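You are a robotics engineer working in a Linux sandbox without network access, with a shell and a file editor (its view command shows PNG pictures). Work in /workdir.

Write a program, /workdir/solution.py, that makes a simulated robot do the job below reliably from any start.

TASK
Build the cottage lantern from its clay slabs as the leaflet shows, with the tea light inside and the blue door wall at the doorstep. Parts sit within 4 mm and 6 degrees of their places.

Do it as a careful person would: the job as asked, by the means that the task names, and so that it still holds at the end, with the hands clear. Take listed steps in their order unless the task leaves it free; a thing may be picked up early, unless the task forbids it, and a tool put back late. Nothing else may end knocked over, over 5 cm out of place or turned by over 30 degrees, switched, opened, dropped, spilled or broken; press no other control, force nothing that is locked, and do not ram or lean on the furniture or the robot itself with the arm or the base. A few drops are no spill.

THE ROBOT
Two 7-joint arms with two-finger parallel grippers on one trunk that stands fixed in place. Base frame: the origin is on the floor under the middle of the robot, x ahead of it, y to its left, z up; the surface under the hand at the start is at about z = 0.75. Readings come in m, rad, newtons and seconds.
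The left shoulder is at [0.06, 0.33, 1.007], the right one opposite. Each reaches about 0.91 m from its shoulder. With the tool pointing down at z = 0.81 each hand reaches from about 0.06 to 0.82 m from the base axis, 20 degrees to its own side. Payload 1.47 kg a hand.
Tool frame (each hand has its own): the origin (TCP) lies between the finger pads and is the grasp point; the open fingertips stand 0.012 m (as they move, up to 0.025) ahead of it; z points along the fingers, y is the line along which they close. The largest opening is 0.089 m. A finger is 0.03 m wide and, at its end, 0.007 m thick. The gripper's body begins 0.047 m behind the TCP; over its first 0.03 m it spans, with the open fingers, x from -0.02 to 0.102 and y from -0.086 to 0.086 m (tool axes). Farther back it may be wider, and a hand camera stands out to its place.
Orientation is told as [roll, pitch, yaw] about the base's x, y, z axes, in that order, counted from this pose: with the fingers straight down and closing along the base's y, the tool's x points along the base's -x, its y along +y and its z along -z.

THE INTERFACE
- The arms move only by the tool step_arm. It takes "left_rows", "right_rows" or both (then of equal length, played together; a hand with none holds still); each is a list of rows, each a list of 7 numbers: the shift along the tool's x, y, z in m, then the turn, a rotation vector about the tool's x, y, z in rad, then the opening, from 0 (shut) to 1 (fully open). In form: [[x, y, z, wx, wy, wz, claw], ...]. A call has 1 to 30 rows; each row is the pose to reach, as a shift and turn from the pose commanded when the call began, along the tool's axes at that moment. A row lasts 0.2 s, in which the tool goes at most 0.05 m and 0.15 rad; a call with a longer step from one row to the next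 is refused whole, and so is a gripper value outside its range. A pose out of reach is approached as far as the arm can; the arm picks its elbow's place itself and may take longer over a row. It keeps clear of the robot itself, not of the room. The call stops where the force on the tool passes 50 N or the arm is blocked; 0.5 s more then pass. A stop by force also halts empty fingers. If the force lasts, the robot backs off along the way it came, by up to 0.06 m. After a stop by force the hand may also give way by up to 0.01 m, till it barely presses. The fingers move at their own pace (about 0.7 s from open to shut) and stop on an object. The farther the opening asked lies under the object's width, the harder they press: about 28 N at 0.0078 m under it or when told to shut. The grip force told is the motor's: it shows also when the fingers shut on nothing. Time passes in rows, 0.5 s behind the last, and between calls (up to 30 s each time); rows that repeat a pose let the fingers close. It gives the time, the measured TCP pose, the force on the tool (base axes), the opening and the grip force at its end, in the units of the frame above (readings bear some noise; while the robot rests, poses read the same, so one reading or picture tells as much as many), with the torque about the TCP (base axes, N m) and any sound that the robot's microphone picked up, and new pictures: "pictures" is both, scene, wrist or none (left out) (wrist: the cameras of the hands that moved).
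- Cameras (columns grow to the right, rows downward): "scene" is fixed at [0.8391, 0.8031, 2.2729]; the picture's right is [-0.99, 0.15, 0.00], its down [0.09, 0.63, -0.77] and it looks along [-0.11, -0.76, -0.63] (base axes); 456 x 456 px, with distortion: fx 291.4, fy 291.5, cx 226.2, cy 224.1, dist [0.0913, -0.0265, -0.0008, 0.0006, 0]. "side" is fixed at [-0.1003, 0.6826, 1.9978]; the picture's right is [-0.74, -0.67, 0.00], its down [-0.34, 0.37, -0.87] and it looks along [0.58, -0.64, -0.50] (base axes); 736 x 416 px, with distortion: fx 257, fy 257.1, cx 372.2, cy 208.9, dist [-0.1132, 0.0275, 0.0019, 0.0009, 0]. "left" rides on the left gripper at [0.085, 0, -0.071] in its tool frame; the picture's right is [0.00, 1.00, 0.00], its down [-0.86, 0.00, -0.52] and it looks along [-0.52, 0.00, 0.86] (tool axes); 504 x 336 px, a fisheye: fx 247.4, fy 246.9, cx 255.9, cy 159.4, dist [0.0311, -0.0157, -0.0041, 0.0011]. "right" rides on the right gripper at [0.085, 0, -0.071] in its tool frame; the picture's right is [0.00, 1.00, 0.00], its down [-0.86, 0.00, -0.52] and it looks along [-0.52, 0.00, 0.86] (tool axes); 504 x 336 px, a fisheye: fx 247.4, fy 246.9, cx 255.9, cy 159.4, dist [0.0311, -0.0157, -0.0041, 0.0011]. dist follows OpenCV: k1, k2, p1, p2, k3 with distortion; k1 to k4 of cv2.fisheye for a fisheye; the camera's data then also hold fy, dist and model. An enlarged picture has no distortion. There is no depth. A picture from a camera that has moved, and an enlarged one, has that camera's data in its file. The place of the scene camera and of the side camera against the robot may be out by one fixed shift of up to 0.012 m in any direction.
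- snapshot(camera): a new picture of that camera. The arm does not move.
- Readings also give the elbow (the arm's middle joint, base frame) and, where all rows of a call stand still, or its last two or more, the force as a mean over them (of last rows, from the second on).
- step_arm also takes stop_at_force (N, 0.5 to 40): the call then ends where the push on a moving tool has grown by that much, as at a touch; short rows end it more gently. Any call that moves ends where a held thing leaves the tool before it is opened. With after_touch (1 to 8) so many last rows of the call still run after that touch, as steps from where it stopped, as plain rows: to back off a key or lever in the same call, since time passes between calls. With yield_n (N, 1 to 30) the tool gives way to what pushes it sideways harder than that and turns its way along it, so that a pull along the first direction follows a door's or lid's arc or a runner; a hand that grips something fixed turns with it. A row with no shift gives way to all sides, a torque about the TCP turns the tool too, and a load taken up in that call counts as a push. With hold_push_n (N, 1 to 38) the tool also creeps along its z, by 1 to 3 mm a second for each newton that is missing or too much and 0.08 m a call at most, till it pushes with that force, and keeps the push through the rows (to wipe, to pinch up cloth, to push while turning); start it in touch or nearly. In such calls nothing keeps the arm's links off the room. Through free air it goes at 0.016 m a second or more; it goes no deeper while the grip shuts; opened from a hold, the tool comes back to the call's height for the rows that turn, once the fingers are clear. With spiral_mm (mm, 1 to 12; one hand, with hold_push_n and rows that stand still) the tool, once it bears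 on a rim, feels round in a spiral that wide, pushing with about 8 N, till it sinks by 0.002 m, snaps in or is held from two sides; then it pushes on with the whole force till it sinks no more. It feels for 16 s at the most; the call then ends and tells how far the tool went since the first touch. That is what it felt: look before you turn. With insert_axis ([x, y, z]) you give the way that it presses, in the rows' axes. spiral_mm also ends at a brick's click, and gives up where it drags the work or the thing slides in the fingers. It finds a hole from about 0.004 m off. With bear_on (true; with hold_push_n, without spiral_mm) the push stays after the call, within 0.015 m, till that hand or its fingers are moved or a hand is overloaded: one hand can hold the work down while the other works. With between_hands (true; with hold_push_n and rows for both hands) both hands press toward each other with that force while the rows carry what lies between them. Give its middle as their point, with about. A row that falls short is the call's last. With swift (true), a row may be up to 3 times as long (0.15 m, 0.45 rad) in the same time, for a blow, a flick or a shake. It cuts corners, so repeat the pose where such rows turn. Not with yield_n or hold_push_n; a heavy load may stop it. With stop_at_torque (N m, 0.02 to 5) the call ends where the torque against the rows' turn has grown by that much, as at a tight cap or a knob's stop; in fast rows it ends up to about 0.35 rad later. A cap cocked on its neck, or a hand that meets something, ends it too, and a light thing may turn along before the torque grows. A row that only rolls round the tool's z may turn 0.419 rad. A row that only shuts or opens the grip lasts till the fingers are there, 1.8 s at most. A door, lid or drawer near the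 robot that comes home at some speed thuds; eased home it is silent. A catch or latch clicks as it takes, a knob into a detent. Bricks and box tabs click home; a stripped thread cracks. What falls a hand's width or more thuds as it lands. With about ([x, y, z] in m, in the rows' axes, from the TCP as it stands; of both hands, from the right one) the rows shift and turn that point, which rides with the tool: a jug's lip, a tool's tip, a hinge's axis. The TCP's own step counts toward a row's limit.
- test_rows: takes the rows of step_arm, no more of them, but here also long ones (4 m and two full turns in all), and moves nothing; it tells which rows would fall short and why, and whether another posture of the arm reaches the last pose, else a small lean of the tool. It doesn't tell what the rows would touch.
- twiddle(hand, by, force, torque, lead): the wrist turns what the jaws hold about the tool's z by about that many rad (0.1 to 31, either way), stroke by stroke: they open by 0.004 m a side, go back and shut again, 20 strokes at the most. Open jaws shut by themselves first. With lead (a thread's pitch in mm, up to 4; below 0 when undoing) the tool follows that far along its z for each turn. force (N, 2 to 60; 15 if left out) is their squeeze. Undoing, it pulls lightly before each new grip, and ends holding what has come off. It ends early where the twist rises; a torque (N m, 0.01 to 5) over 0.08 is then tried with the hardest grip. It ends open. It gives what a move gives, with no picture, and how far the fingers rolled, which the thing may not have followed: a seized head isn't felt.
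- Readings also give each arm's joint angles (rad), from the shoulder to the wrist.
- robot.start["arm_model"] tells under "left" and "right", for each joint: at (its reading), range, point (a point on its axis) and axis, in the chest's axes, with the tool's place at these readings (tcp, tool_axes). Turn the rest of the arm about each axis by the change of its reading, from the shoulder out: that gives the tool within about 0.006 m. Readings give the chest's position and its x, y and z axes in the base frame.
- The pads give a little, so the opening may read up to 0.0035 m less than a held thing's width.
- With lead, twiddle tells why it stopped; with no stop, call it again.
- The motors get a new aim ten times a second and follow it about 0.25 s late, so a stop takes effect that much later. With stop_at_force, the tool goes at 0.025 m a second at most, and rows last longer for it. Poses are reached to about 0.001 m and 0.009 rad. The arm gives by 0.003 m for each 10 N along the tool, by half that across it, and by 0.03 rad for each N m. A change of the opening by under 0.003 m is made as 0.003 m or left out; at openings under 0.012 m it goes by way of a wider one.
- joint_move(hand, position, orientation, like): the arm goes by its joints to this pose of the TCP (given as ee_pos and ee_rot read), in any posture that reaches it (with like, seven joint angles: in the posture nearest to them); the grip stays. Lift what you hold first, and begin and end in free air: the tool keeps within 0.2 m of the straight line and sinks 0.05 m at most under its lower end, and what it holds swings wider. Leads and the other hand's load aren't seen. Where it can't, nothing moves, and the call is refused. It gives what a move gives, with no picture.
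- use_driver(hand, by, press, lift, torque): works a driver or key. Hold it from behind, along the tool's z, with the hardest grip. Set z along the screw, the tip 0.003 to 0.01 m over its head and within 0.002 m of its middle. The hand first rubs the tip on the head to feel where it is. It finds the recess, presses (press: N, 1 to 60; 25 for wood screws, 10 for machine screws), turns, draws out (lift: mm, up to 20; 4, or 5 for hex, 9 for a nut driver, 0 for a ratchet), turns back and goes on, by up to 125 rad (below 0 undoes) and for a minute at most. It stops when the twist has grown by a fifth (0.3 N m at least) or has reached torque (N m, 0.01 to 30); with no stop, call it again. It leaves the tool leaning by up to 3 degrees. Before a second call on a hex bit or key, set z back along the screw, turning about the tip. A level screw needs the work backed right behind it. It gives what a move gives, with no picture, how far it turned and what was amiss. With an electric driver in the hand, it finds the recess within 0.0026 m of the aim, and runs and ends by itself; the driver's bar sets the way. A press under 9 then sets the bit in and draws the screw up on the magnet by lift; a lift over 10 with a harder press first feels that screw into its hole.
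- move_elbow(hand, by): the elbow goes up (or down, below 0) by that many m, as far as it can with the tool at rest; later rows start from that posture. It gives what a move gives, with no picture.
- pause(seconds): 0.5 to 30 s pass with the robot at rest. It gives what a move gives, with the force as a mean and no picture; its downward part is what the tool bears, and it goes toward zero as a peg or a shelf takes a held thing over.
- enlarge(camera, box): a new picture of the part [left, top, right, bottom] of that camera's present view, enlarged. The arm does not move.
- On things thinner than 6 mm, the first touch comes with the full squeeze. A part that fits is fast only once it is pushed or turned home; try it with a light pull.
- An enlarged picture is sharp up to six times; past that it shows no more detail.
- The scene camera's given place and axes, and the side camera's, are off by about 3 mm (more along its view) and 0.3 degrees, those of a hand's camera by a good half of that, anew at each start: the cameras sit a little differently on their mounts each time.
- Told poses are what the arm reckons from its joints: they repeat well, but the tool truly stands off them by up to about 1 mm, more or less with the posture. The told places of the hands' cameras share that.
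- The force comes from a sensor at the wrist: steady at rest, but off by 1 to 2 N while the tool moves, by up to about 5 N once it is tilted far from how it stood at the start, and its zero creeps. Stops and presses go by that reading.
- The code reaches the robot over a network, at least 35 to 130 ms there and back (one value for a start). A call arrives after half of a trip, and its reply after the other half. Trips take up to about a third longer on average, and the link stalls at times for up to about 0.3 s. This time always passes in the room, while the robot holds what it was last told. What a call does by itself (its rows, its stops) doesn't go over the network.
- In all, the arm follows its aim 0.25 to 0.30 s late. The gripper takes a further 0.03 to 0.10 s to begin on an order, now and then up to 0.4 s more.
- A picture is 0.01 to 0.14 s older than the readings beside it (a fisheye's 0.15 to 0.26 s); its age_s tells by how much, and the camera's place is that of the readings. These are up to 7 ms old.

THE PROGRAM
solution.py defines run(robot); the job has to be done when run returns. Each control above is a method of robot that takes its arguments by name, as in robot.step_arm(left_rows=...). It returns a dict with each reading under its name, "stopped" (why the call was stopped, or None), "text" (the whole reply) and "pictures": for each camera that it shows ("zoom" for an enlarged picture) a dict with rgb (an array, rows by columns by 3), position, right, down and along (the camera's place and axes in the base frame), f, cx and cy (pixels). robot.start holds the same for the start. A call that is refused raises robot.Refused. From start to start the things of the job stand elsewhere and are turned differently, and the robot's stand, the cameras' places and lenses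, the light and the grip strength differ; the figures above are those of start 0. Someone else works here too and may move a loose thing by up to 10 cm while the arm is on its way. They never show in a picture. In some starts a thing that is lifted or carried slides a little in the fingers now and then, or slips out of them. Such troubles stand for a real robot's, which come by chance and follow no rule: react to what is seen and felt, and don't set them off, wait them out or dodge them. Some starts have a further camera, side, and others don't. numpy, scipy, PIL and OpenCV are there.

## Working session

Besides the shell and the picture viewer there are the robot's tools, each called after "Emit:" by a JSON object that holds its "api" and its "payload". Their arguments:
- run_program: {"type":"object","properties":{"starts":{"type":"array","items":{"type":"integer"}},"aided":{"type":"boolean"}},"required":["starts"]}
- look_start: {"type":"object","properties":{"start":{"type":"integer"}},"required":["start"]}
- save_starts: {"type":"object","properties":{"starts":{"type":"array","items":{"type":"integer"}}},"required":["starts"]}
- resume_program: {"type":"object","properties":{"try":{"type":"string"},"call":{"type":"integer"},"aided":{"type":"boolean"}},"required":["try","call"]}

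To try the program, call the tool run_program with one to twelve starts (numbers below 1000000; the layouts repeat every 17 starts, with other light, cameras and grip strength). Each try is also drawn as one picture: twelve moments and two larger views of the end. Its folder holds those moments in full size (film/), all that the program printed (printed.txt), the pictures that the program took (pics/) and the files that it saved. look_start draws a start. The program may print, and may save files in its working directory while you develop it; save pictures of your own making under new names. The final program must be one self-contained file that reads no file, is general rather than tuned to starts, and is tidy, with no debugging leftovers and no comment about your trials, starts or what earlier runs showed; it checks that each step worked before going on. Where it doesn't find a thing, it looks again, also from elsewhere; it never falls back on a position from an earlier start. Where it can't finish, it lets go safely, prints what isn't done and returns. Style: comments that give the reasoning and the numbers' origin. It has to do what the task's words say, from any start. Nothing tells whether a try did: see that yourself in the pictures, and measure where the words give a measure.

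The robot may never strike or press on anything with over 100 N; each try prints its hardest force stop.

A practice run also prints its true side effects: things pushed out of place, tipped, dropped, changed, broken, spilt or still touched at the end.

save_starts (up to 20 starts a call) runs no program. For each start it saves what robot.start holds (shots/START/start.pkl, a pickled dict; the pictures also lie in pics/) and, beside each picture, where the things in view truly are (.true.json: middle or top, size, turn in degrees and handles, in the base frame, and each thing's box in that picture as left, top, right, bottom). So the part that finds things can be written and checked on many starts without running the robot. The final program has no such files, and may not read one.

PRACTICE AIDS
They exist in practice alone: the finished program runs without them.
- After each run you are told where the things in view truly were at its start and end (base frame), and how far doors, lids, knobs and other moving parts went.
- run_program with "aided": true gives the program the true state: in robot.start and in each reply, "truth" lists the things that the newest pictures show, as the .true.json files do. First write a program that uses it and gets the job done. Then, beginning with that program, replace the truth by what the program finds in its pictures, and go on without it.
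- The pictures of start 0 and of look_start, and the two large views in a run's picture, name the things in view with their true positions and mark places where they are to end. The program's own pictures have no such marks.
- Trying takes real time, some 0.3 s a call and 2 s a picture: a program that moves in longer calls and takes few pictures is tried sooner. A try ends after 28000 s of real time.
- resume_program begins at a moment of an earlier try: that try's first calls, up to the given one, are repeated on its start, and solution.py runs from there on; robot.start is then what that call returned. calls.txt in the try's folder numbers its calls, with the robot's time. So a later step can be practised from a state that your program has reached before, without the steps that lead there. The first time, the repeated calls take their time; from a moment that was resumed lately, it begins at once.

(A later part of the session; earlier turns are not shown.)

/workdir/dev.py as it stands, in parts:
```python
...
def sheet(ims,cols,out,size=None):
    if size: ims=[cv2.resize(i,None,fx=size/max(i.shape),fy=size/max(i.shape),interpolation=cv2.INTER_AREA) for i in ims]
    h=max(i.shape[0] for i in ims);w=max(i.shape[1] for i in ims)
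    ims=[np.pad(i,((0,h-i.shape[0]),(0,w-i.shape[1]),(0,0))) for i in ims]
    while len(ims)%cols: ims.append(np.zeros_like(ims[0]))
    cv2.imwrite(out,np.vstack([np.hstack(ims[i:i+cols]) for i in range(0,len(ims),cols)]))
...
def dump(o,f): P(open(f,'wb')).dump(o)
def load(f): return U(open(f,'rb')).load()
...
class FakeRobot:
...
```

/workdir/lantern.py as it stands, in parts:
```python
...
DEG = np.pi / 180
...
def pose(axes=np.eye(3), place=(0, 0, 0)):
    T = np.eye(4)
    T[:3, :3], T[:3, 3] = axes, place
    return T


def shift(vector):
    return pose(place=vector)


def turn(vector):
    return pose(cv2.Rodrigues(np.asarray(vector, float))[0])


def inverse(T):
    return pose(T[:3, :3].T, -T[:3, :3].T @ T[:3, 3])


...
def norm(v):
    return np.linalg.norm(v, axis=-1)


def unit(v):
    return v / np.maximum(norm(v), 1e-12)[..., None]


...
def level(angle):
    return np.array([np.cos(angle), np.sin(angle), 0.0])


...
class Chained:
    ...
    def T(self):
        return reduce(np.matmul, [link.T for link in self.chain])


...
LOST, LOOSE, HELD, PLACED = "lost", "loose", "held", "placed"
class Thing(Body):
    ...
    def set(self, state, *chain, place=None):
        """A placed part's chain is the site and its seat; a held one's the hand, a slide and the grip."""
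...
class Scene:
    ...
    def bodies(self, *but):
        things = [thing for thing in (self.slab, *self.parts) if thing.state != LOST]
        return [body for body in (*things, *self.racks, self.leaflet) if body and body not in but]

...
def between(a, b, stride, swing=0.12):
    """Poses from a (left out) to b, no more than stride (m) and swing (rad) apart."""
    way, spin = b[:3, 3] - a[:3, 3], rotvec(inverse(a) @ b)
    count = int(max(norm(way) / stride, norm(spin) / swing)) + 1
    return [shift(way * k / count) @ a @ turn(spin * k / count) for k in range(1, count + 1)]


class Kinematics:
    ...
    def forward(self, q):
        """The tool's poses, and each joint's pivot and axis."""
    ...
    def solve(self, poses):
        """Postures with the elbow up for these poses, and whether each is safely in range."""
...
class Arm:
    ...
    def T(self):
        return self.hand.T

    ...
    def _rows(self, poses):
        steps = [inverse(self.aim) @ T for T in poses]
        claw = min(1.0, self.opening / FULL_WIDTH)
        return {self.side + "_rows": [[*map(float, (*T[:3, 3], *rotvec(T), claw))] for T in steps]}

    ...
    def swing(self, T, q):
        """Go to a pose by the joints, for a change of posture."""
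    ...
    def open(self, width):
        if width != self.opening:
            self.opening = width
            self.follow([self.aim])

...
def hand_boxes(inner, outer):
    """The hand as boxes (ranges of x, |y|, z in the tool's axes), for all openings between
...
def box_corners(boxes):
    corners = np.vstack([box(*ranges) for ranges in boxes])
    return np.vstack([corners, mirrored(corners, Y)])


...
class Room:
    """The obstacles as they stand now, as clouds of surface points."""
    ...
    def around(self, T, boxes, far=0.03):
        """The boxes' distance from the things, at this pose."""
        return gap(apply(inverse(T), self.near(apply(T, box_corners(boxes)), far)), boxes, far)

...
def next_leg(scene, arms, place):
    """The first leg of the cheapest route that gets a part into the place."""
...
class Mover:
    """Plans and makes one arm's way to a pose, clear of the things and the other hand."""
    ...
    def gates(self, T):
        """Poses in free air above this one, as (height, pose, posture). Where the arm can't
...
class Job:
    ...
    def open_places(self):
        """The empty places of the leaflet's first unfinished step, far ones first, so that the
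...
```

```bash
cd /workdir && grep "^32[89] \|^33[0-6] " runs/013_start3/mycalls.txt | cut -c1-120; sed -n '329,334p' runs/013_start3/calls.txt; grep "^46[6-9] \|^49[2-5] " runs/013_start3/mycalls.txt | cut -c1-170; grep "^13[0-7] " runs/013_start0/mycalls.txt | cut -c1-120
cat > t17.py <<'EOF'
from dev import *
sc=load('runs/013_start3/302scene.pkl');job=Job(FakeRobot(3));job.scene=sc;r,l=job.arms;r.hand.T=r.home
pl=[p for p in sc.steps[3] if not p.part][0];w=[p for p in sc.parts if p.kind=='window wall' and p.state==LOOSE][0];w.set(PLACED,sc.site,pl.T,place=pl)
place=job.open_places()[0];leg,part=next_leg(sc,job.arms,place);arm=leg.arm
arm.hand.T=part.T@leg.hold;arm.held,arm.pinch,arm.width=part,leg.width,leg.width;part.set(HELD,arm.hand,np.eye(4),inverse(leg.hold));arm.hand.T=shift(.06*Z)@arm.T
leg,_=next_leg(sc,job.arms,place);T=shift(.068*Z)@leg.pose@leg.hold;m=Mover(sc,arm,r)
a=m.gates(arm.T);b=m.gates(T)
for g in a[:2]+b[:3]: print(g[0],g[1][:3,3],g[1][:3,2],g[2])
P,pv,_=arm.joints.forward(np.linspace(a[0][2],b[0][2],7));print(P[:,:3,3]);print(pv[:,3])
print(arm.joints.range.T)
EOF
python t17.py
python -c "
import sys
from dev import *
sheet([cv2.imread('runs/013_start3/'+f) for f in ['466r.jpg','518r.jpg']]+[cv2.imread('runs/013_start0/306l.jpg')],3,'/workdir/v/a.png')"
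```

```text
328 600.9 step_arm l (2, [0.0, 0.0, 0.0], 0) [666.3 231.  826.5] F [0.5 1.  0.7] w 8.0 
329 603.1 step_arm l (8, [-30.0, -0.0, -52.0], 0) [666.7 230.9 886.5] F [-0.1  0.7 -0.2] w 8.0 
330 604.9 step_arm l (5, [-50.2, -0.3, -86.6], 0) [666.2 230.5 986.4] F [0.3 0.9 0. ] w 8.0 
332 606.4 step_arm l (3, [-25.0, 0.1, -43.3], 0) [ 666.4  230.8 1036.1] F [0.4 0.8 0. ] w 8.0 
334 608.3 step_arm l (5, [45.0, -0.2, 77.9], 0) [665.9 230.9 946.5] F [ 0.1  1.  -0.2] w 8.0 
336 609.6 step_arm l (3, [-20.0, 0.1, -34.6], 0) [666.2 231.1 986.5] F [ 0.2  0.8 -0.3] w 8.0 
329 603.1 s step_arm
330 604.9 s step_arm
331 606.4 s step_arm
332 608.3 s step_arm
333 609.6 s step_arm
334 611.0 s step_arm
467 799.9 step_arm r (2, [-3.5, -2.1, 13.7], 26) [ 668.2 -511.1  885.7] F [0.1 0.2 0. ] w 26.4 
468 802.5 step_arm r (12, [0.0, 0.0, 45.0], 26) [ 669.6 -511.1  850.4] F [-0.3  0.3  0.6] w 26.4 stopped in row 10 (right hand): the force on the tool changed by as mu
469 804.8 step_arm r (8, [0.0, 0.0, -60.0], 26) [ 667.8 -512.   909.9] F [-0.1  0.   0.1] w 26.4 
493 846.2 step_arm r (2, [-1.7, 3.2, 17.6], 26) [ 674.  -509.6  882.6] F [-0.3  0.1  0.3] w 25.6 
494 848.8 step_arm r (13, [0.0, 0.0, 45.0], 26) [ 674.6 -509.6  850.4] F [-0.3  0.6  1. ] w 25.6 stopped in row 9 (right hand): the force on the tool changed by as muc
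495 851.0 step_arm r (8, [0.0, 0.0, -60.0], 26) [ 674.4 -509.7  909.5] F [-0.4  0.1 -0.1] w 25.6 
130 232.2 step_arm l (2, [0.0, 0.0, 0.0], 0) [ 443.5   21.6 1022.5] F [-0.5  0.8  0.5] w 24.0 
131 233.4 step_arm r (2, [0.0, 0.0, 0.0], 36) [439.2 -35.3 988.3] F [-0.5 -0.2  0.3] w 36.0 
132 235.7 step_arm r (8, [0.0, 0.0, -60.0], 36) [ 410.1  -74.  1023.6] F [-0.4  0.   0.2] w 36.0 
133 238.3 joint_move r  [ 360.  -480.3 1080.2] F [-0.1  0.1  0. ] w 36.0 
135 239.6 step_arm l (2, [-15.6, -17.9, -17.9], 0) [ 443.1   21.9 1052.2] F [-0.2  0.  -0.4] w 24.0 
0.06 [0.67 0.23 0.95] [ 0.   -0.5  -0.87] [-0.02  0.5   0.    1.48  0.56  1.23 -1.8 ]
0.1 [0.67 0.23 0.99] [ 0.   -0.5  -0.87] [-0.03  0.48  0.    1.41  0.54  1.31 -1.75]
0 [ 0.67 -0.16  0.96] [ 0.5   0.   -0.87] [ 0.77  0.99  0.    0.74 -0.41  1.07  0.92]
0.03 [ 0.66 -0.16  0.99] [ 0.5   0.   -0.87] [ 0.78  0.92  0.    0.76 -0.41  1.1   0.9 ]
0.06 [ 0.66 -0.15  1.02] [ 0.5   0.   -0.87] [ 0.78  0.87  0.    0.76 -0.4   1.15  0.89]
[[ 0.67  0.23  0.95]
 [ 0.68  0.18  0.94]
 [ 0.7   0.13  0.93]
 [ 0.7   0.06  0.93]
 [ 0.7  -0.01  0.94]
 [ 0.69 -0.08  0.95]
 [ 0.67 -0.16  0.96]]
[[0.25 0.33 1.24]
 [0.26 0.31 1.22]
 [0.28 0.28 1.21]
 [0.28 0.24 1.19]
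 [0.28 0.21 1.17]
 [0.27 0.17 1.15]
 [0.26 0.14 1.13]]
[[-3.05 -2.02 -3.05 -0.05 -3.05 -1.66 -3.05]
 [ 3.05  2.06  3.05  3.16  3.05  3.11  3.05]]
```

View /workdir/v/a.png

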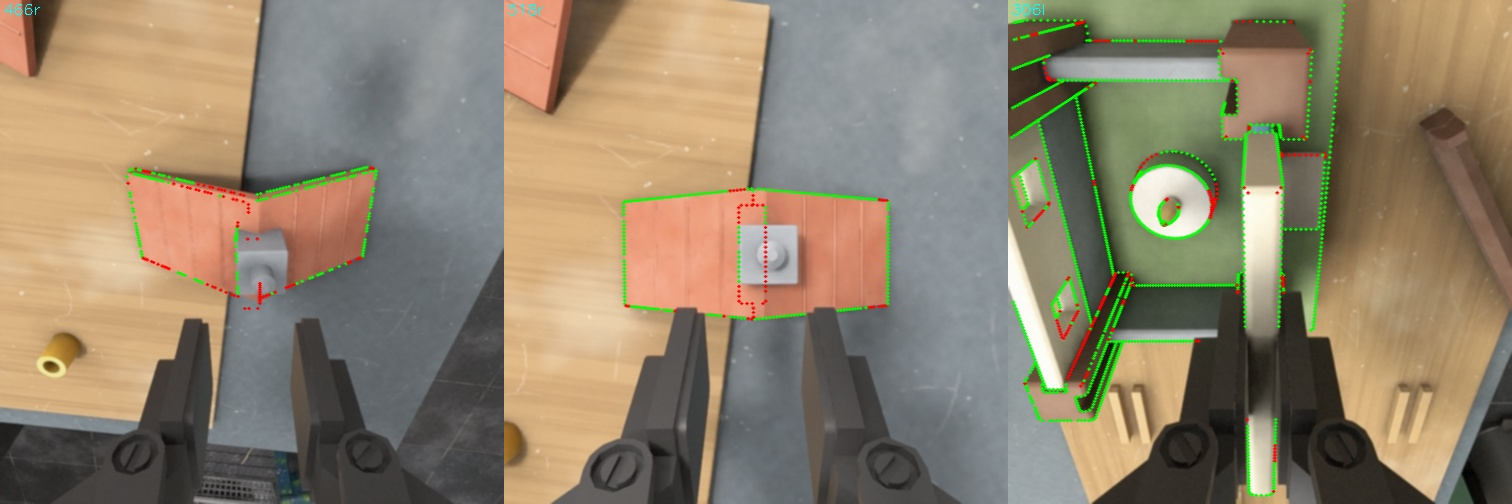

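```bash
cd /workdir && cat >> t17.py <<'EOF'
pickle.dump((a[1][1],b[0][1]),open('v/jm.pkl','wb'))
EOF
python t17.py >/dev/null; cat > solution.py <<'EOF'
import sys; sys.path.insert(0,'/workdir')
from dev import *
def run(robot):
    r=Arm(robot,'right');l=Arm(robot,'left')
    def go(a,T,like=None):
        q,ok=a.joints.solve([T]);e=a.swing(T,q[0] if like is None else like);return 'X' if e else 'ok',q[0],a.q
    go(r,r.home);A,B=pickle.load(open('/workdir/v/jm.pkl','rb'))
    print('A',*go(l,A));print('B',*go(l,B))
    t=robot.test_rows(**l._rows(between(l.aim,B,.05)[:30]));print(t['text'][:300])
    for dy in (.02,.04,.06,.1,.15):
        T=shift([0,dy,0])@B;o=go(l,T);print(dy,*o)
        if o[0]=='ok': break
    print('B again',*go(l,B))
    print('step',l.go(B),l.q,l.T[:3,3]);print('back',*go(l,A))
    q=l.joints.solve([B])[0][0]
    for q3 in(-.4,.4):
        go(l,A);print(q3,*go(l,B,q+[-q3*.7,0,q3,0,0,0,0]))
    go(l,A);go(r,shift([-.1,-.1,0])@r.home);print('moved r',*go(l,B))
EOF
```

```text
(no output)
```

Emit:
{"api": "run_program", "payload": {"starts": [3]}}

```text
start 3: the program ran to its end; ended at 42 s after 15 calls; force stops 0; side effects: none; picture: runs/014_start3/film.png
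truly, at the start (base frame, m): green floor slab middle [0.683, -0.101, 0.773], turned -90.0 degrees; battery tea light middle [0.461, -0.199, 0.773], turned -178.0 degrees; brown corner post middle [0.688, -0.415, 0.806], turned 87.0 degrees; brown corner post middle [0.564, -0.349, 0.806], turned 109.0 degrees; brown corner post middle [0.574, -0.164, 0.806], turned 164.0 degrees; brown corner post middle [0.638, -0.342, 0.806], turned -2.0 degrees; door wall middle [0.597, 0.094, 0.779], turned -90.0 degrees; long grey wall middle [0.527, 0.094, 0.779], turned -90.0 degrees; short grey wall middle [0.527, 0.224, 0.779], turned -90.0 degrees; short grey wall middle [0.597, 0.224, 0.779], turned -90.0 degrees; window wall middle [0.667, 0.094, 0.779], turned -90.0 degrees; window wall middle [0.737, 0.094, 0.779], turned -90.0 degrees; gable wall middle [0.667, 0.224, 0.795], turned -90.0 degrees; gable wall middle [0.737, 0.224, 0.795], turned -90.0 degrees; ridge beam middle [0.526, -0.183, 0.778], turned 86.0 degrees; crested roof piece middle [0.718, -0.261, 0.795], turned -90.0 degrees
truly, at the end (base frame, m): green floor slab middle [0.683, -0.101, 0.773], turned -90.0 degrees; battery tea light middle [0.461, -0.199, 0.773], turned -178.0 degrees; brown corner post middle [0.688, -0.415, 0.806], turned 87.0 degrees; brown corner post middle [0.564, -0.349, 0.806], turned 109.0 degrees; brown corner post middle [0.574, -0.164, 0.806], turned 164.0 degrees; brown corner post middle [0.638, -0.342, 0.806], turned -2.0 degrees; door wall middle [0.597, 0.094, 0.779], turned -90.0 degrees; long grey wall middle [0.527, 0.094, 0.779], turned -90.0 degrees; short grey wall middle [0.527, 0.224, 0.779], turned -90.0 degrees; short grey wall middle [0.597,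 0.224, 0.779], turned -90.0 degrees; window wall middle [0.667, 0.094, 0.779], turned -90.0 degrees; window wall middle [0.737, 0.094, 0.779], turned -90.0 degrees; gable wall middle [0.667, 0.224, 0.795], turned -90.0 degrees; gable wall middle [0.737, 0.224, 0.795], turned -90.0 degrees; ridge beam middle [0.526, -0.183, 0.778], turned 86.0 degrees; crested roof piece middle [0.718, -0.261, 0.795], turned -90.0 degrees
A ok [-0.03  0.48  0.    1.41  0.54  1.31 -1.75] [-0.07  0.47  0.05  1.41  0.52  1.3  -1.74]
B ok [ 0.77  0.99  0.    0.74 -0.41  1.07  0.92] [ 0.8   0.97 -0.07  0.76 -0.34  1.04  0.9 ]
every row is in reach
0.02 ok [ 0.75  0.88  0.    0.93 -0.42  0.98  0.93] [ 0.75  0.87 -0.    0.94 -0.42  0.97  0.93]
B again ok [ 0.77  0.99  0.    0.74 -0.41  1.07  0.92] [ 0.77  0.98 -0.01  0.76 -0.41  1.06  0.92]
step None [ 0.77  0.98 -0.01  0.76 -0.41  1.05  0.92] [ 0.67 -0.16  0.96]
back ok [-0.03  0.48  0.    1.41  0.54  1.31 -1.75] [-0.07  0.48  0.04  1.41  0.52  1.31 -1.74]
-0.4 ok [ 0.77  0.99  0.    0.74 -0.41  1.07  0.92] [ 0.87  1.   -0.25  0.74 -0.18  1.05  0.84]
0.4 ok [ 0.77  0.99  0.    0.74 -0.41  1.07  0.92] [ 0.7   1.    0.2   0.72 -0.59  1.11  0.96]
moved r ok [ 0.77  0.99  0.    0.74 -0.41  1.07  0.92] [ 0.8   0.98 -0.08  0.76 -0.34  1.05  0.9 ]
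```

```bash
cd /workdir && cat > solution.py <<'EOF'
import sys; sys.path.insert(0,'/workdir')
from dev import *
class R:
    def __init__(s,r,k):
        s.r=r;s.start=dict(FakeRobot(k).start);s.start.update({a:b for a,b in r.start.items() if a!='pictures'})
    def __getattr__(s,n): return getattr(s.r,n)
def run(robot):
    robot=R(robot,3);r=Arm(robot,'right');l=Arm(robot,'left');l.opening=0
    def go(a,T,like=None):
        q,ok=a.joints.solve([T]);e=a.swing(T,q[0] if like is None else like);return 'X' if e else 'ok',q[0],a.q
    A,B=pickle.load(open('/workdir/v/jm.pkl','rb'));print('at',l.q,l.T[:3,3],l.T[:3,0],A[:3,0],'right',r.T[:3,3],r.q)
    A=l.T.copy();o=go(l,B);print('B',*o)
    q0=l.q.copy();q1=l.joints.solve([B])[0][0]
    for f in (.9,.75,.5,.25):
        q=q0+(q1-q0)*f;T=shift(.03*Z)@l.joints.forward(q[None])[0][0];o=go(l,T,q);print(f,*o)
        if o[0]=='ok': break
    print('B',*go(l,shift(.03*Z)@B))
    print('A',*go(l,A))
    C=B@turn(np.pi*Z);print('C',*go(l,shift(.05*Z)@C))
EOF
```

```text
(no output)
```

Emit:
{"api": "resume_program", "payload": {"try": "013_start3", "call": 330}}

```text
start 3: the program ran to its end; ended at 610 s after 5 calls; force stops 0; side effects: ct gable0 is still touched; picture: runs/015_start3/film.png
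truly, at the start (base frame, m): green floor slab middle [0.683, -0.101, 0.773], turned -90.0 degrees; battery tea light middle [0.461, -0.199, 0.773], turned -178.0 degrees; brown corner post middle [0.688, -0.415, 0.806], turned 87.0 degrees; brown corner post middle [0.564, -0.349, 0.806], turned 109.0 degrees; brown corner post middle [0.574, -0.164, 0.806], turned 164.0 degrees; brown corner post middle [0.638, -0.342, 0.806], turned -2.0 degrees; door wall middle [0.597, 0.094, 0.779], turned -90.0 degrees; long grey wall middle [0.527, 0.094, 0.779], turned -90.0 degrees; short grey wall middle [0.527, 0.224, 0.779], turned -90.0 degrees; short grey wall middle [0.597, 0.224, 0.779], turned -90.0 degrees; window wall middle [0.667, 0.094, 0.779], turned -90.0 degrees; window wall middle [0.737, 0.094, 0.779], turned -90.0 degrees; gable wall middle [0.667, 0.224, 0.795], turned -90.0 degrees; gable wall middle [0.737, 0.224, 0.795], turned -90.0 degrees; ridge beam middle [0.526, -0.183, 0.778], turned 86.0 degrees; crested roof piece middle [0.718, -0.261, 0.795], turned -90.0 degrees
truly, at the end (base frame, m): green floor slab middle [0.683, -0.101, 0.773], turned -90.0 degrees; battery tea light middle [0.683, -0.101, 0.796], turned 28.0 degrees; brown corner post middle [0.641, -0.039, 0.812], turned 90.0 degrees; brown corner post middle [0.725, -0.163, 0.812], turned -90.0 degrees; brown corner post middle [0.641, -0.163, 0.812], turned -180.0 degrees; brown corner post middle [0.725, -0.039, 0.812], turned 0.0 degrees; door wall middle [0.641, -0.101, 0.801], turned 90.0 degrees; long grey wall middle [0.725, -0.101, 0.801], turned -90.0 degrees; short grey wall middle [0.683, -0.163, 0.801], turned -180.0 degrees; short grey wall middle [0.683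, -0.039, 0.801], turned 0.0 degrees; window wall middle [0.725, -0.101, 0.839], turned -90.0 degrees; window wall middle [0.641, -0.102, 0.839], turned -90.0 degrees; gable wall middle [0.693, -0.164, 0.967], turned 180.0 degrees; gable wall middle [0.737, 0.224, 0.795], turned -90.0 degrees; ridge beam middle [0.526, -0.183, 0.778], turned 86.0 degrees; crested roof piece middle [0.718, -0.261, 0.795], turned -90.0 degrees
at [-0.02  0.48 -0.01  1.41  0.55  1.31  1.38] [0.67 0.23 0.99] [ 0.    0.87 -0.5 ] [ 0.01 -0.87  0.5 ] right [ 0.36 -0.48  1.08] [-0.47 -0.48  0.01  2.17  0.    1.45 -0.47]
B ok [ 0.77  0.98  0.    0.74 -0.41  1.07  0.92] [ 0.79  0.99 -0.05  0.72 -0.37  1.07  0.9 ]
0.9 ok [ 0.78  1.03  0.    0.57 -0.39  1.18  0.87] [ 0.79  1.04 -0.04  0.55 -0.35  1.19  0.86]
B ok [ 0.78  1.03  0.    0.58 -0.39  1.18  0.87] [ 0.79  1.04 -0.04  0.55 -0.35  1.19  0.86]
A X [-0.02  0.48  0.    1.41  0.55  1.3   1.38] [ 0.79  1.04 -0.04  0.55 -0.35  1.19  0.86]
C X [ 0.78  1.1   0.    0.39 -0.38  1.28 -2.31] [ 0.79  1.04 -0.04  0.55 -0.35  1.19  0.86]
```

```bash
cd /workdir && cat > t18.py <<'EOF'
from dev import *
l=Arm(FakeRobot(3),'left')
def show(n,a,b):
    P=l.joints.forward(np.linspace(a,b,21))[0];z=P[:,2,3]
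    g=P[:,2,:3];ang=np.arccos(np.clip(g@g[0],-1,1))/DEG;ang2=np.arccos(np.clip(g@g[-1],-1,1))/DEG
    print(n,'sink',(min(z[0],z[-1])-z.min()).round(3),'tip from start',ang.max().round(),'end',ang[-1].round(),'excess',(ang+ang2).max().round(),'lean',(np.arccos(-g[:,2])/DEG).round()[::4])
A=[-0.02,0.48,-0.01,1.41,0.55,1.31,1.38];B=[0.79,0.99,-0.05,0.72,-0.37,1.07,0.9];B2=[0.79,1.04,-0.04,0.55,-0.35,1.19,0.86];C=[0.79,0.99,-0.05,0.72,-0.37,1.07,0.9-np.pi]
show('AB ok',A,B);show('B2A X',B2,A);show('AC X',A,C)
EOF
python t18.py; grep -c REFUSED runs/01[13]*/log.txt
```

```text
AB ok sink 0.011 tip from start 60.0 end 60.0 excess 63.0 lean [30. 20. 11. 11. 20. 30.]
B2A X sink 0.018 tip from start 60.0 end 60.0 excess 63.0 lean [30. 19. 11. 12. 20. 30.]
AC X sink 0.011 tip from start 40.0 end 0.0 excess 79.0 lean [30. 20. 11. 11. 20. 30.]
runs/011_start0/log.txt:0
runs/013_start0/log.txt:3
runs/013_start3/log.txt:24
```

```bash
cd /workdir && cat > solution.py <<'EOF'
import sys; sys.path.insert(0,'/workdir')
from dev import *
class R:
    def __init__(s,r,k):
        s.r=r;s.start=dict(FakeRobot(k).start);s.start.update({a:b for a,b in r.start.items() if a!='pictures'})
    def __getattr__(s,n): return getattr(s.r,n)
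def run(robot):
    robot=R(robot,3);l=Arm(robot,'left');l.opening=0;g=np.random.default_rng(1);A=l.T.copy();out=[]
    while len(out)<110:
        T=shift(g.uniform([.45,-.08,1.02],[.64,.35,1.08]))@turn(Z*g.uniform(-3.14,3.14))@turn(level(g.uniform(0,6.3))*g.choice([0,0,0,.3,.6,.9]))@pose(A[:3,:3])
        q,ok=l.joints.solve([T])
        if not ok[0] or T[2,2]>-.45: continue
        q0=l.q.copy();e=l.swing(T,q[0]);out.append((q0,q[0],l.q.copy(),e,l.width))
    pickle.dump((A,out),open('/workdir/v/jm2.pkl','wb'));print({o[3] for o in out},l.width)
EOF
cat > t19.py <<'EOF'
from dev import *
l=Arm(FakeRobot(3),'left');A,out=pickle.load(open('v/jm2.pkl','rb'));rows=[]
for q0,q1,q,e,w in out:
    P=l.joints.forward(np.linspace(q0,q1,21))[0];z=P[:,2,3];g=P[:,2,:3];an=lambda v:np.arccos(np.clip(g@v,-1,1))/DEG
    up=an(A[2,:3]);rows.append([bool(e),abs(q1-q0)[6],abs(q1-q0)[:6].max(),(min(z[0],z[-1])-z.min())*1000,an(g[0]).max(),an(g[0])[-1],an(g[0]).max()-an(g[0])[-1],up[0],up.max(),up[-1],abs(q-q1).max()*(not e)])
rows=np.array(rows);np.set_printoptions(precision=1)
print('ref dq7 dq sink tipmax tipend excess up0 upmax up1 dev');print(rows[rows[:,0]==1][:22]);ok=rows[rows[:,0]==0];print(len(ok),'ok; max',ok.max(0));print(ok[np.argsort(-ok[:,6])[:8]])
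EOF
```

```text
(no output)
```

Emit:
{"api": "resume_program", "payload": {"try": "013_start3", "call": 330}}

```text
start 3: the program ran to its end; ended at 871 s after 110 calls; force stops 0; side effects: ct gable0 is still touched; picture: runs/016_start3/film.png
truly, at the start (base frame, m): green floor slab middle [0.683, -0.101, 0.773], turned -90.0 degrees; battery tea light middle [0.461, -0.199, 0.773], turned -178.0 degrees; brown corner post middle [0.688, -0.415, 0.806], turned 87.0 degrees; brown corner post middle [0.564, -0.349, 0.806], turned 109.0 degrees; brown corner post middle [0.574, -0.164, 0.806], turned 164.0 degrees; brown corner post middle [0.638, -0.342, 0.806], turned -2.0 degrees; door wall middle [0.597, 0.094, 0.779], turned -90.0 degrees; long grey wall middle [0.527, 0.094, 0.779], turned -90.0 degrees; short grey wall middle [0.527, 0.224, 0.779], turned -90.0 degrees; short grey wall middle [0.597, 0.224, 0.779], turned -90.0 degrees; window wall middle [0.667, 0.094, 0.779], turned -90.0 degrees; window wall middle [0.737, 0.094, 0.779], turned -90.0 degrees; gable wall middle [0.667, 0.224, 0.795], turned -90.0 degrees; gable wall middle [0.737, 0.224, 0.795], turned -90.0 degrees; ridge beam middle [0.526, -0.183, 0.778], turned 86.0 degrees; crested roof piece middle [0.718, -0.261, 0.795], turned -90.0 degrees
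truly, at the end (base frame, m): green floor slab middle [0.683, -0.101, 0.773], turned -90.0 degrees; battery tea light middle [0.683, -0.101, 0.796], turned 28.0 degrees; brown corner post middle [0.641, -0.039, 0.812], turned 90.0 degrees; brown corner post middle [0.725, -0.163, 0.812], turned -90.0 degrees; brown corner post middle [0.641, -0.163, 0.812], turned -180.0 degrees; brown corner post middle [0.725, -0.039, 0.812], turned 0.0 degrees; door wall middle [0.641, -0.101, 0.801], turned 90.0 degrees; long grey wall middle [0.725, -0.101, 0.801], turned -90.0 degrees; short grey wall middle [0.683, -0.163, 0.801], turned -180.0 degrees; short grey wall middle [0.683, -0.039, 0.801], turned 0.0 degrees; window wall middle [0.725, -0.101, 0.839], turned -90.0 degrees; window wall middle [0.641, -0.102, 0.839], turned -90.0 degrees; gable wall middle [0.647, 0.206, 0.989], turned -85.0 degrees; gable wall middle [0.737, 0.224, 0.795], turned -90.0 degrees; ridge beam middle [0.526, -0.183, 0.778], turned 86.0 degrees; crested roof piece middle [0.718, -0.261, 0.795], turned -90.0 degrees
{None, 'it found no way there; nothing moved'} 0.008
```

```bash
cd /workdir && python t19.py
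```

```text
ref dq7 dq sink tipmax tipend excess up0 upmax up1 dev
[[ 1.   3.5  1.   4.3 38.7  0.1 38.6  0.1 38.7  0.   0. ]
 [ 1.   5.2  0.8  0.  76.7 16.2 60.5 34.1 61.6 34.4  0. ]
 [ 1.   3.6  1.1 12.4 36.8  0.1 36.8  0.1 36.9  0.   0. ]
 [ 1.   4.5  1.2  0.  59.8 17.  42.8  0.2 59.7 17.2  0. ]
 [ 1.   3.2  1.1 46.5 51.6 17.1 34.5 17.1 35.3  0.   0. ]
 [ 1.   3.6  0.6  2.8 56.8 34.4 22.4 34.4 54.9  0.   0. ]
 [ 1.   3.4  0.6  4.  55.4 34.4 21.  34.4 53.6  0.   0. ]
 [ 1.   2.3  1.2  0.9 43.3 34.3  9.  34.3 42.5  0.   0. ]
 [ 1.   4.9  0.8  0.  79.6 17.3 62.3 17.3 65.6  0.   0. ]
 [ 1.   2.5  1.5 19.2 39.7 39.7  0.  34.2 40.5 34.4  0. ]
 [ 1.   3.5  1.3 24.1 51.8 17.2 34.6 17.2 36.   0.   0. ]
 [ 1.   4.4  0.8  1.  50.6  0.3 50.3  0.3 50.6  0.   0. ]
 [ 1.   1.4  0.8 23.5 39.5 39.5  0.  51.5 51.5 17.2  0. ]
 [ 1.   3.4  1.3 28.6 77.6 34.4 43.2 34.4 56.5  0.   0. ]
 [ 1.   3.2  1.  15.6 33.4  0.3 33.2  0.3 33.2  0.   0. ]
 [ 1.   3.5  1.2  0.  68.4 51.4 17.  51.4 63.   0.   0. ]
 [ 1.   4.2  0.9 20.2 53.9 17.1 36.8  0.2 54.  17.2  0. ]
 [ 1.   2.6  1.7 13.2 53.1 34.4 18.7  0.2 53.  34.4  0. ]
 [ 1.   3.3  1.3 40.5 30.2 30.2  0.  17.2 17.2 17.2  0. ]
 [ 1.   3.7  1.2 10.4 45.7 17.2 28.5 17.2 34.7  0.   0. ]
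 [ 1.   3.6  1.  13.3 51.1 17.2 33.9 17.2 49.7  0.   0. ]]
89 ok; max [ 0.   5.1  1.6 39.8 85.8 85.8 49.8 51.5 55.  51.6  0.2]
[[ 0.   4.4  0.8  3.  49.9  0.1 49.8  0.1 49.8  0.   0.1]
 [ 0.   4.9  0.5  0.  54.9 17.  37.9  0.2 55.  17.2  0.1]
 [ 0.   3.3  1.   9.8 35.2  0.3 34.9  0.3 35.1  0.   0.1]
 [ 0.   3.4  0.9 11.6 45.5 17.4 28.1  0.2 45.4 17.2  0. ]
 [ 0.   2.8  0.8 10.  25.2  0.  25.2  0.  25.2  0.   0. ]
 [ 0.   2.7  1.3 36.4 41.2 17.1 24.1 17.1 25.   0.   0. ]
 [ 0.   2.7  1.1  1.7 23.4  0.2 23.2  0.2 23.5  0.   0. ]
 [ 0.   2.5  1.   5.2 21.6  0.1 21.5  0.1 21.7  0.   0. ]]
```

```bash
cd /workdir && cat > t19.py <<'EOF'
from dev import *
l=Arm(FakeRobot(3),'left');A,out=pickle.load(open('v/jm2.pkl','rb'));F=[]
sc=load('runs/013_start3/302scene.pkl');room=Room(sc.bodies(),sc.ground);hb=hand_boxes(.008,.008);hc=box_corners(hb)
for q0,q1,q,e,w in out:
    P,pv,_=l.joints.forward(np.linspace(q0,q1,31));p=P[:,:3,3];g=P[:,2,:3];an=lambda v:np.arccos(np.clip(g@v,-1,1))/DEG
    f=dict(ref=bool(e),dq7=abs(q1-q0)[6],dq=abs(q1-q0)[:6].max(),dq5=abs(q1-q0)[4],dq1=abs(q1-q0)[0],q7=abs(q1[6]),q4=-q1[3],q5=abs(q1[4]),q6=q1[5],q6n=-q1[5],q2=q1[1],q2n=-q1[1])
    u=unit(p[-1]-p[0]);f['dev']=norm(np.cross(p-p[0],u)).max();f['len']=norm(p[-1]-p[0])
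    for n,pt in dict(tcp=[0,0,0],cam=[.11,0,-.08],ahead=[0,0,.06],far=[0,0,.15],wrist=[0,0,-.25],back=[-.06,0,-.1]).items():
        z=(P[:,:3,:3]@np.array(pt,float)+p)[:,2];f['sink_'+n]=min(z[0],z[-1])-z.min();f['low_'+n]=-z.min();f['drop_'+n]=z[0]-z.min()
    z=(hc@P[:,:3,:3].transpose(0,2,1)+p[:,None])[...,2].min(1);f['sink_all']=min(z[0],z[-1])-z.min()
    f['room']=-min(room.around(T,hb,.2) for T in P[::3])
    for n,v in dict(up=A[2,:3],start=g[0],end=g[-1],lean=-Z).items():
        a=an(v);f[n+'max']=a.max();f[n+'ex']=a.max()-max(a[0],a[-1]);f[n+'1']=-a[-1];f[n+'0']=a[0];f[n+'ex1']=a.max()-a[-1]
    f['camz']=-P[-1,2,0];f['x1']=-p[-1,0];f['y1']=-p[-1,1];f['xmin']=-p[:,0].min();f['xmax']=p[:,0].max()
    F.append(f)
y=np.array([f['ref'] for f in F]);res=[]
for k in F[0]:
    x=np.array([f[k] for f in F],float)
    res.append(min((((x>t)!=y).sum(),round(t,3)) for t in x)+(k,))
print(y.sum(),sorted(res)[:9])
print(''.join('X' if v else '.' for v in y))
t=[float(s.split()[1]) for s in open('runs/016_start3/calls.txt')][-90:];ok=[f for f in F if not f['ref']]
d=np.diff(t);m=np.array([[f['dq7'],f['dq'],f['len'],f['upex'],dd] for f,dd in zip(ok,d)]);print(m[np.argsort(-m[:,0])[:12]])
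EOF
python t19.py
```

```text
21 [(np.int64(0), np.float64(0.0), 'ref'), (np.int64(11), np.float64(-1.111), 'low_back'), (np.int64(11), np.float64(28.111), 'startex'), (np.int64(11), np.float64(28.111), 'startex1'), (np.int64(13), np.float64(0.033), 'sink_back'), (np.int64(13), np.float64(17.441), 'endex'), (np.int64(13), np.float64(51.566), 'upmax'), (np.int64(14), np.float64(-0.172), 'room'), (np.int64(14), np.float64(34.436), 'upex1')]
X.......X.......X.........X............X.....XX..X.......X..........X......X..X.X.X........X......X.X..X..XX.X
[[ 5.14  0.85  0.17  9.85  6.6 ]
 [ 4.91  0.52  0.16 37.74  6.4 ]
 [ 4.42  0.82  0.13 49.76  5.8 ]
 [ 4.28  0.85  0.18 22.36  5.7 ]
 [ 4.25  0.73  0.21  5.1   5.6 ]
 [ 4.11  0.87  0.06 20.45  5.8 ]
 [ 4.09  1.1   0.14  0.    5.4 ]
 [ 3.52  1.28  0.16  0.    4.8 ]
 [ 3.42  0.93  0.18  0.    4.7 ]
 [ 3.41  0.93  0.27 28.23  4.6 ]
 [ 3.36  1.43  0.15  0.    5.  ]
 [ 3.34  1.01  0.12 34.83  4.6 ]]
```

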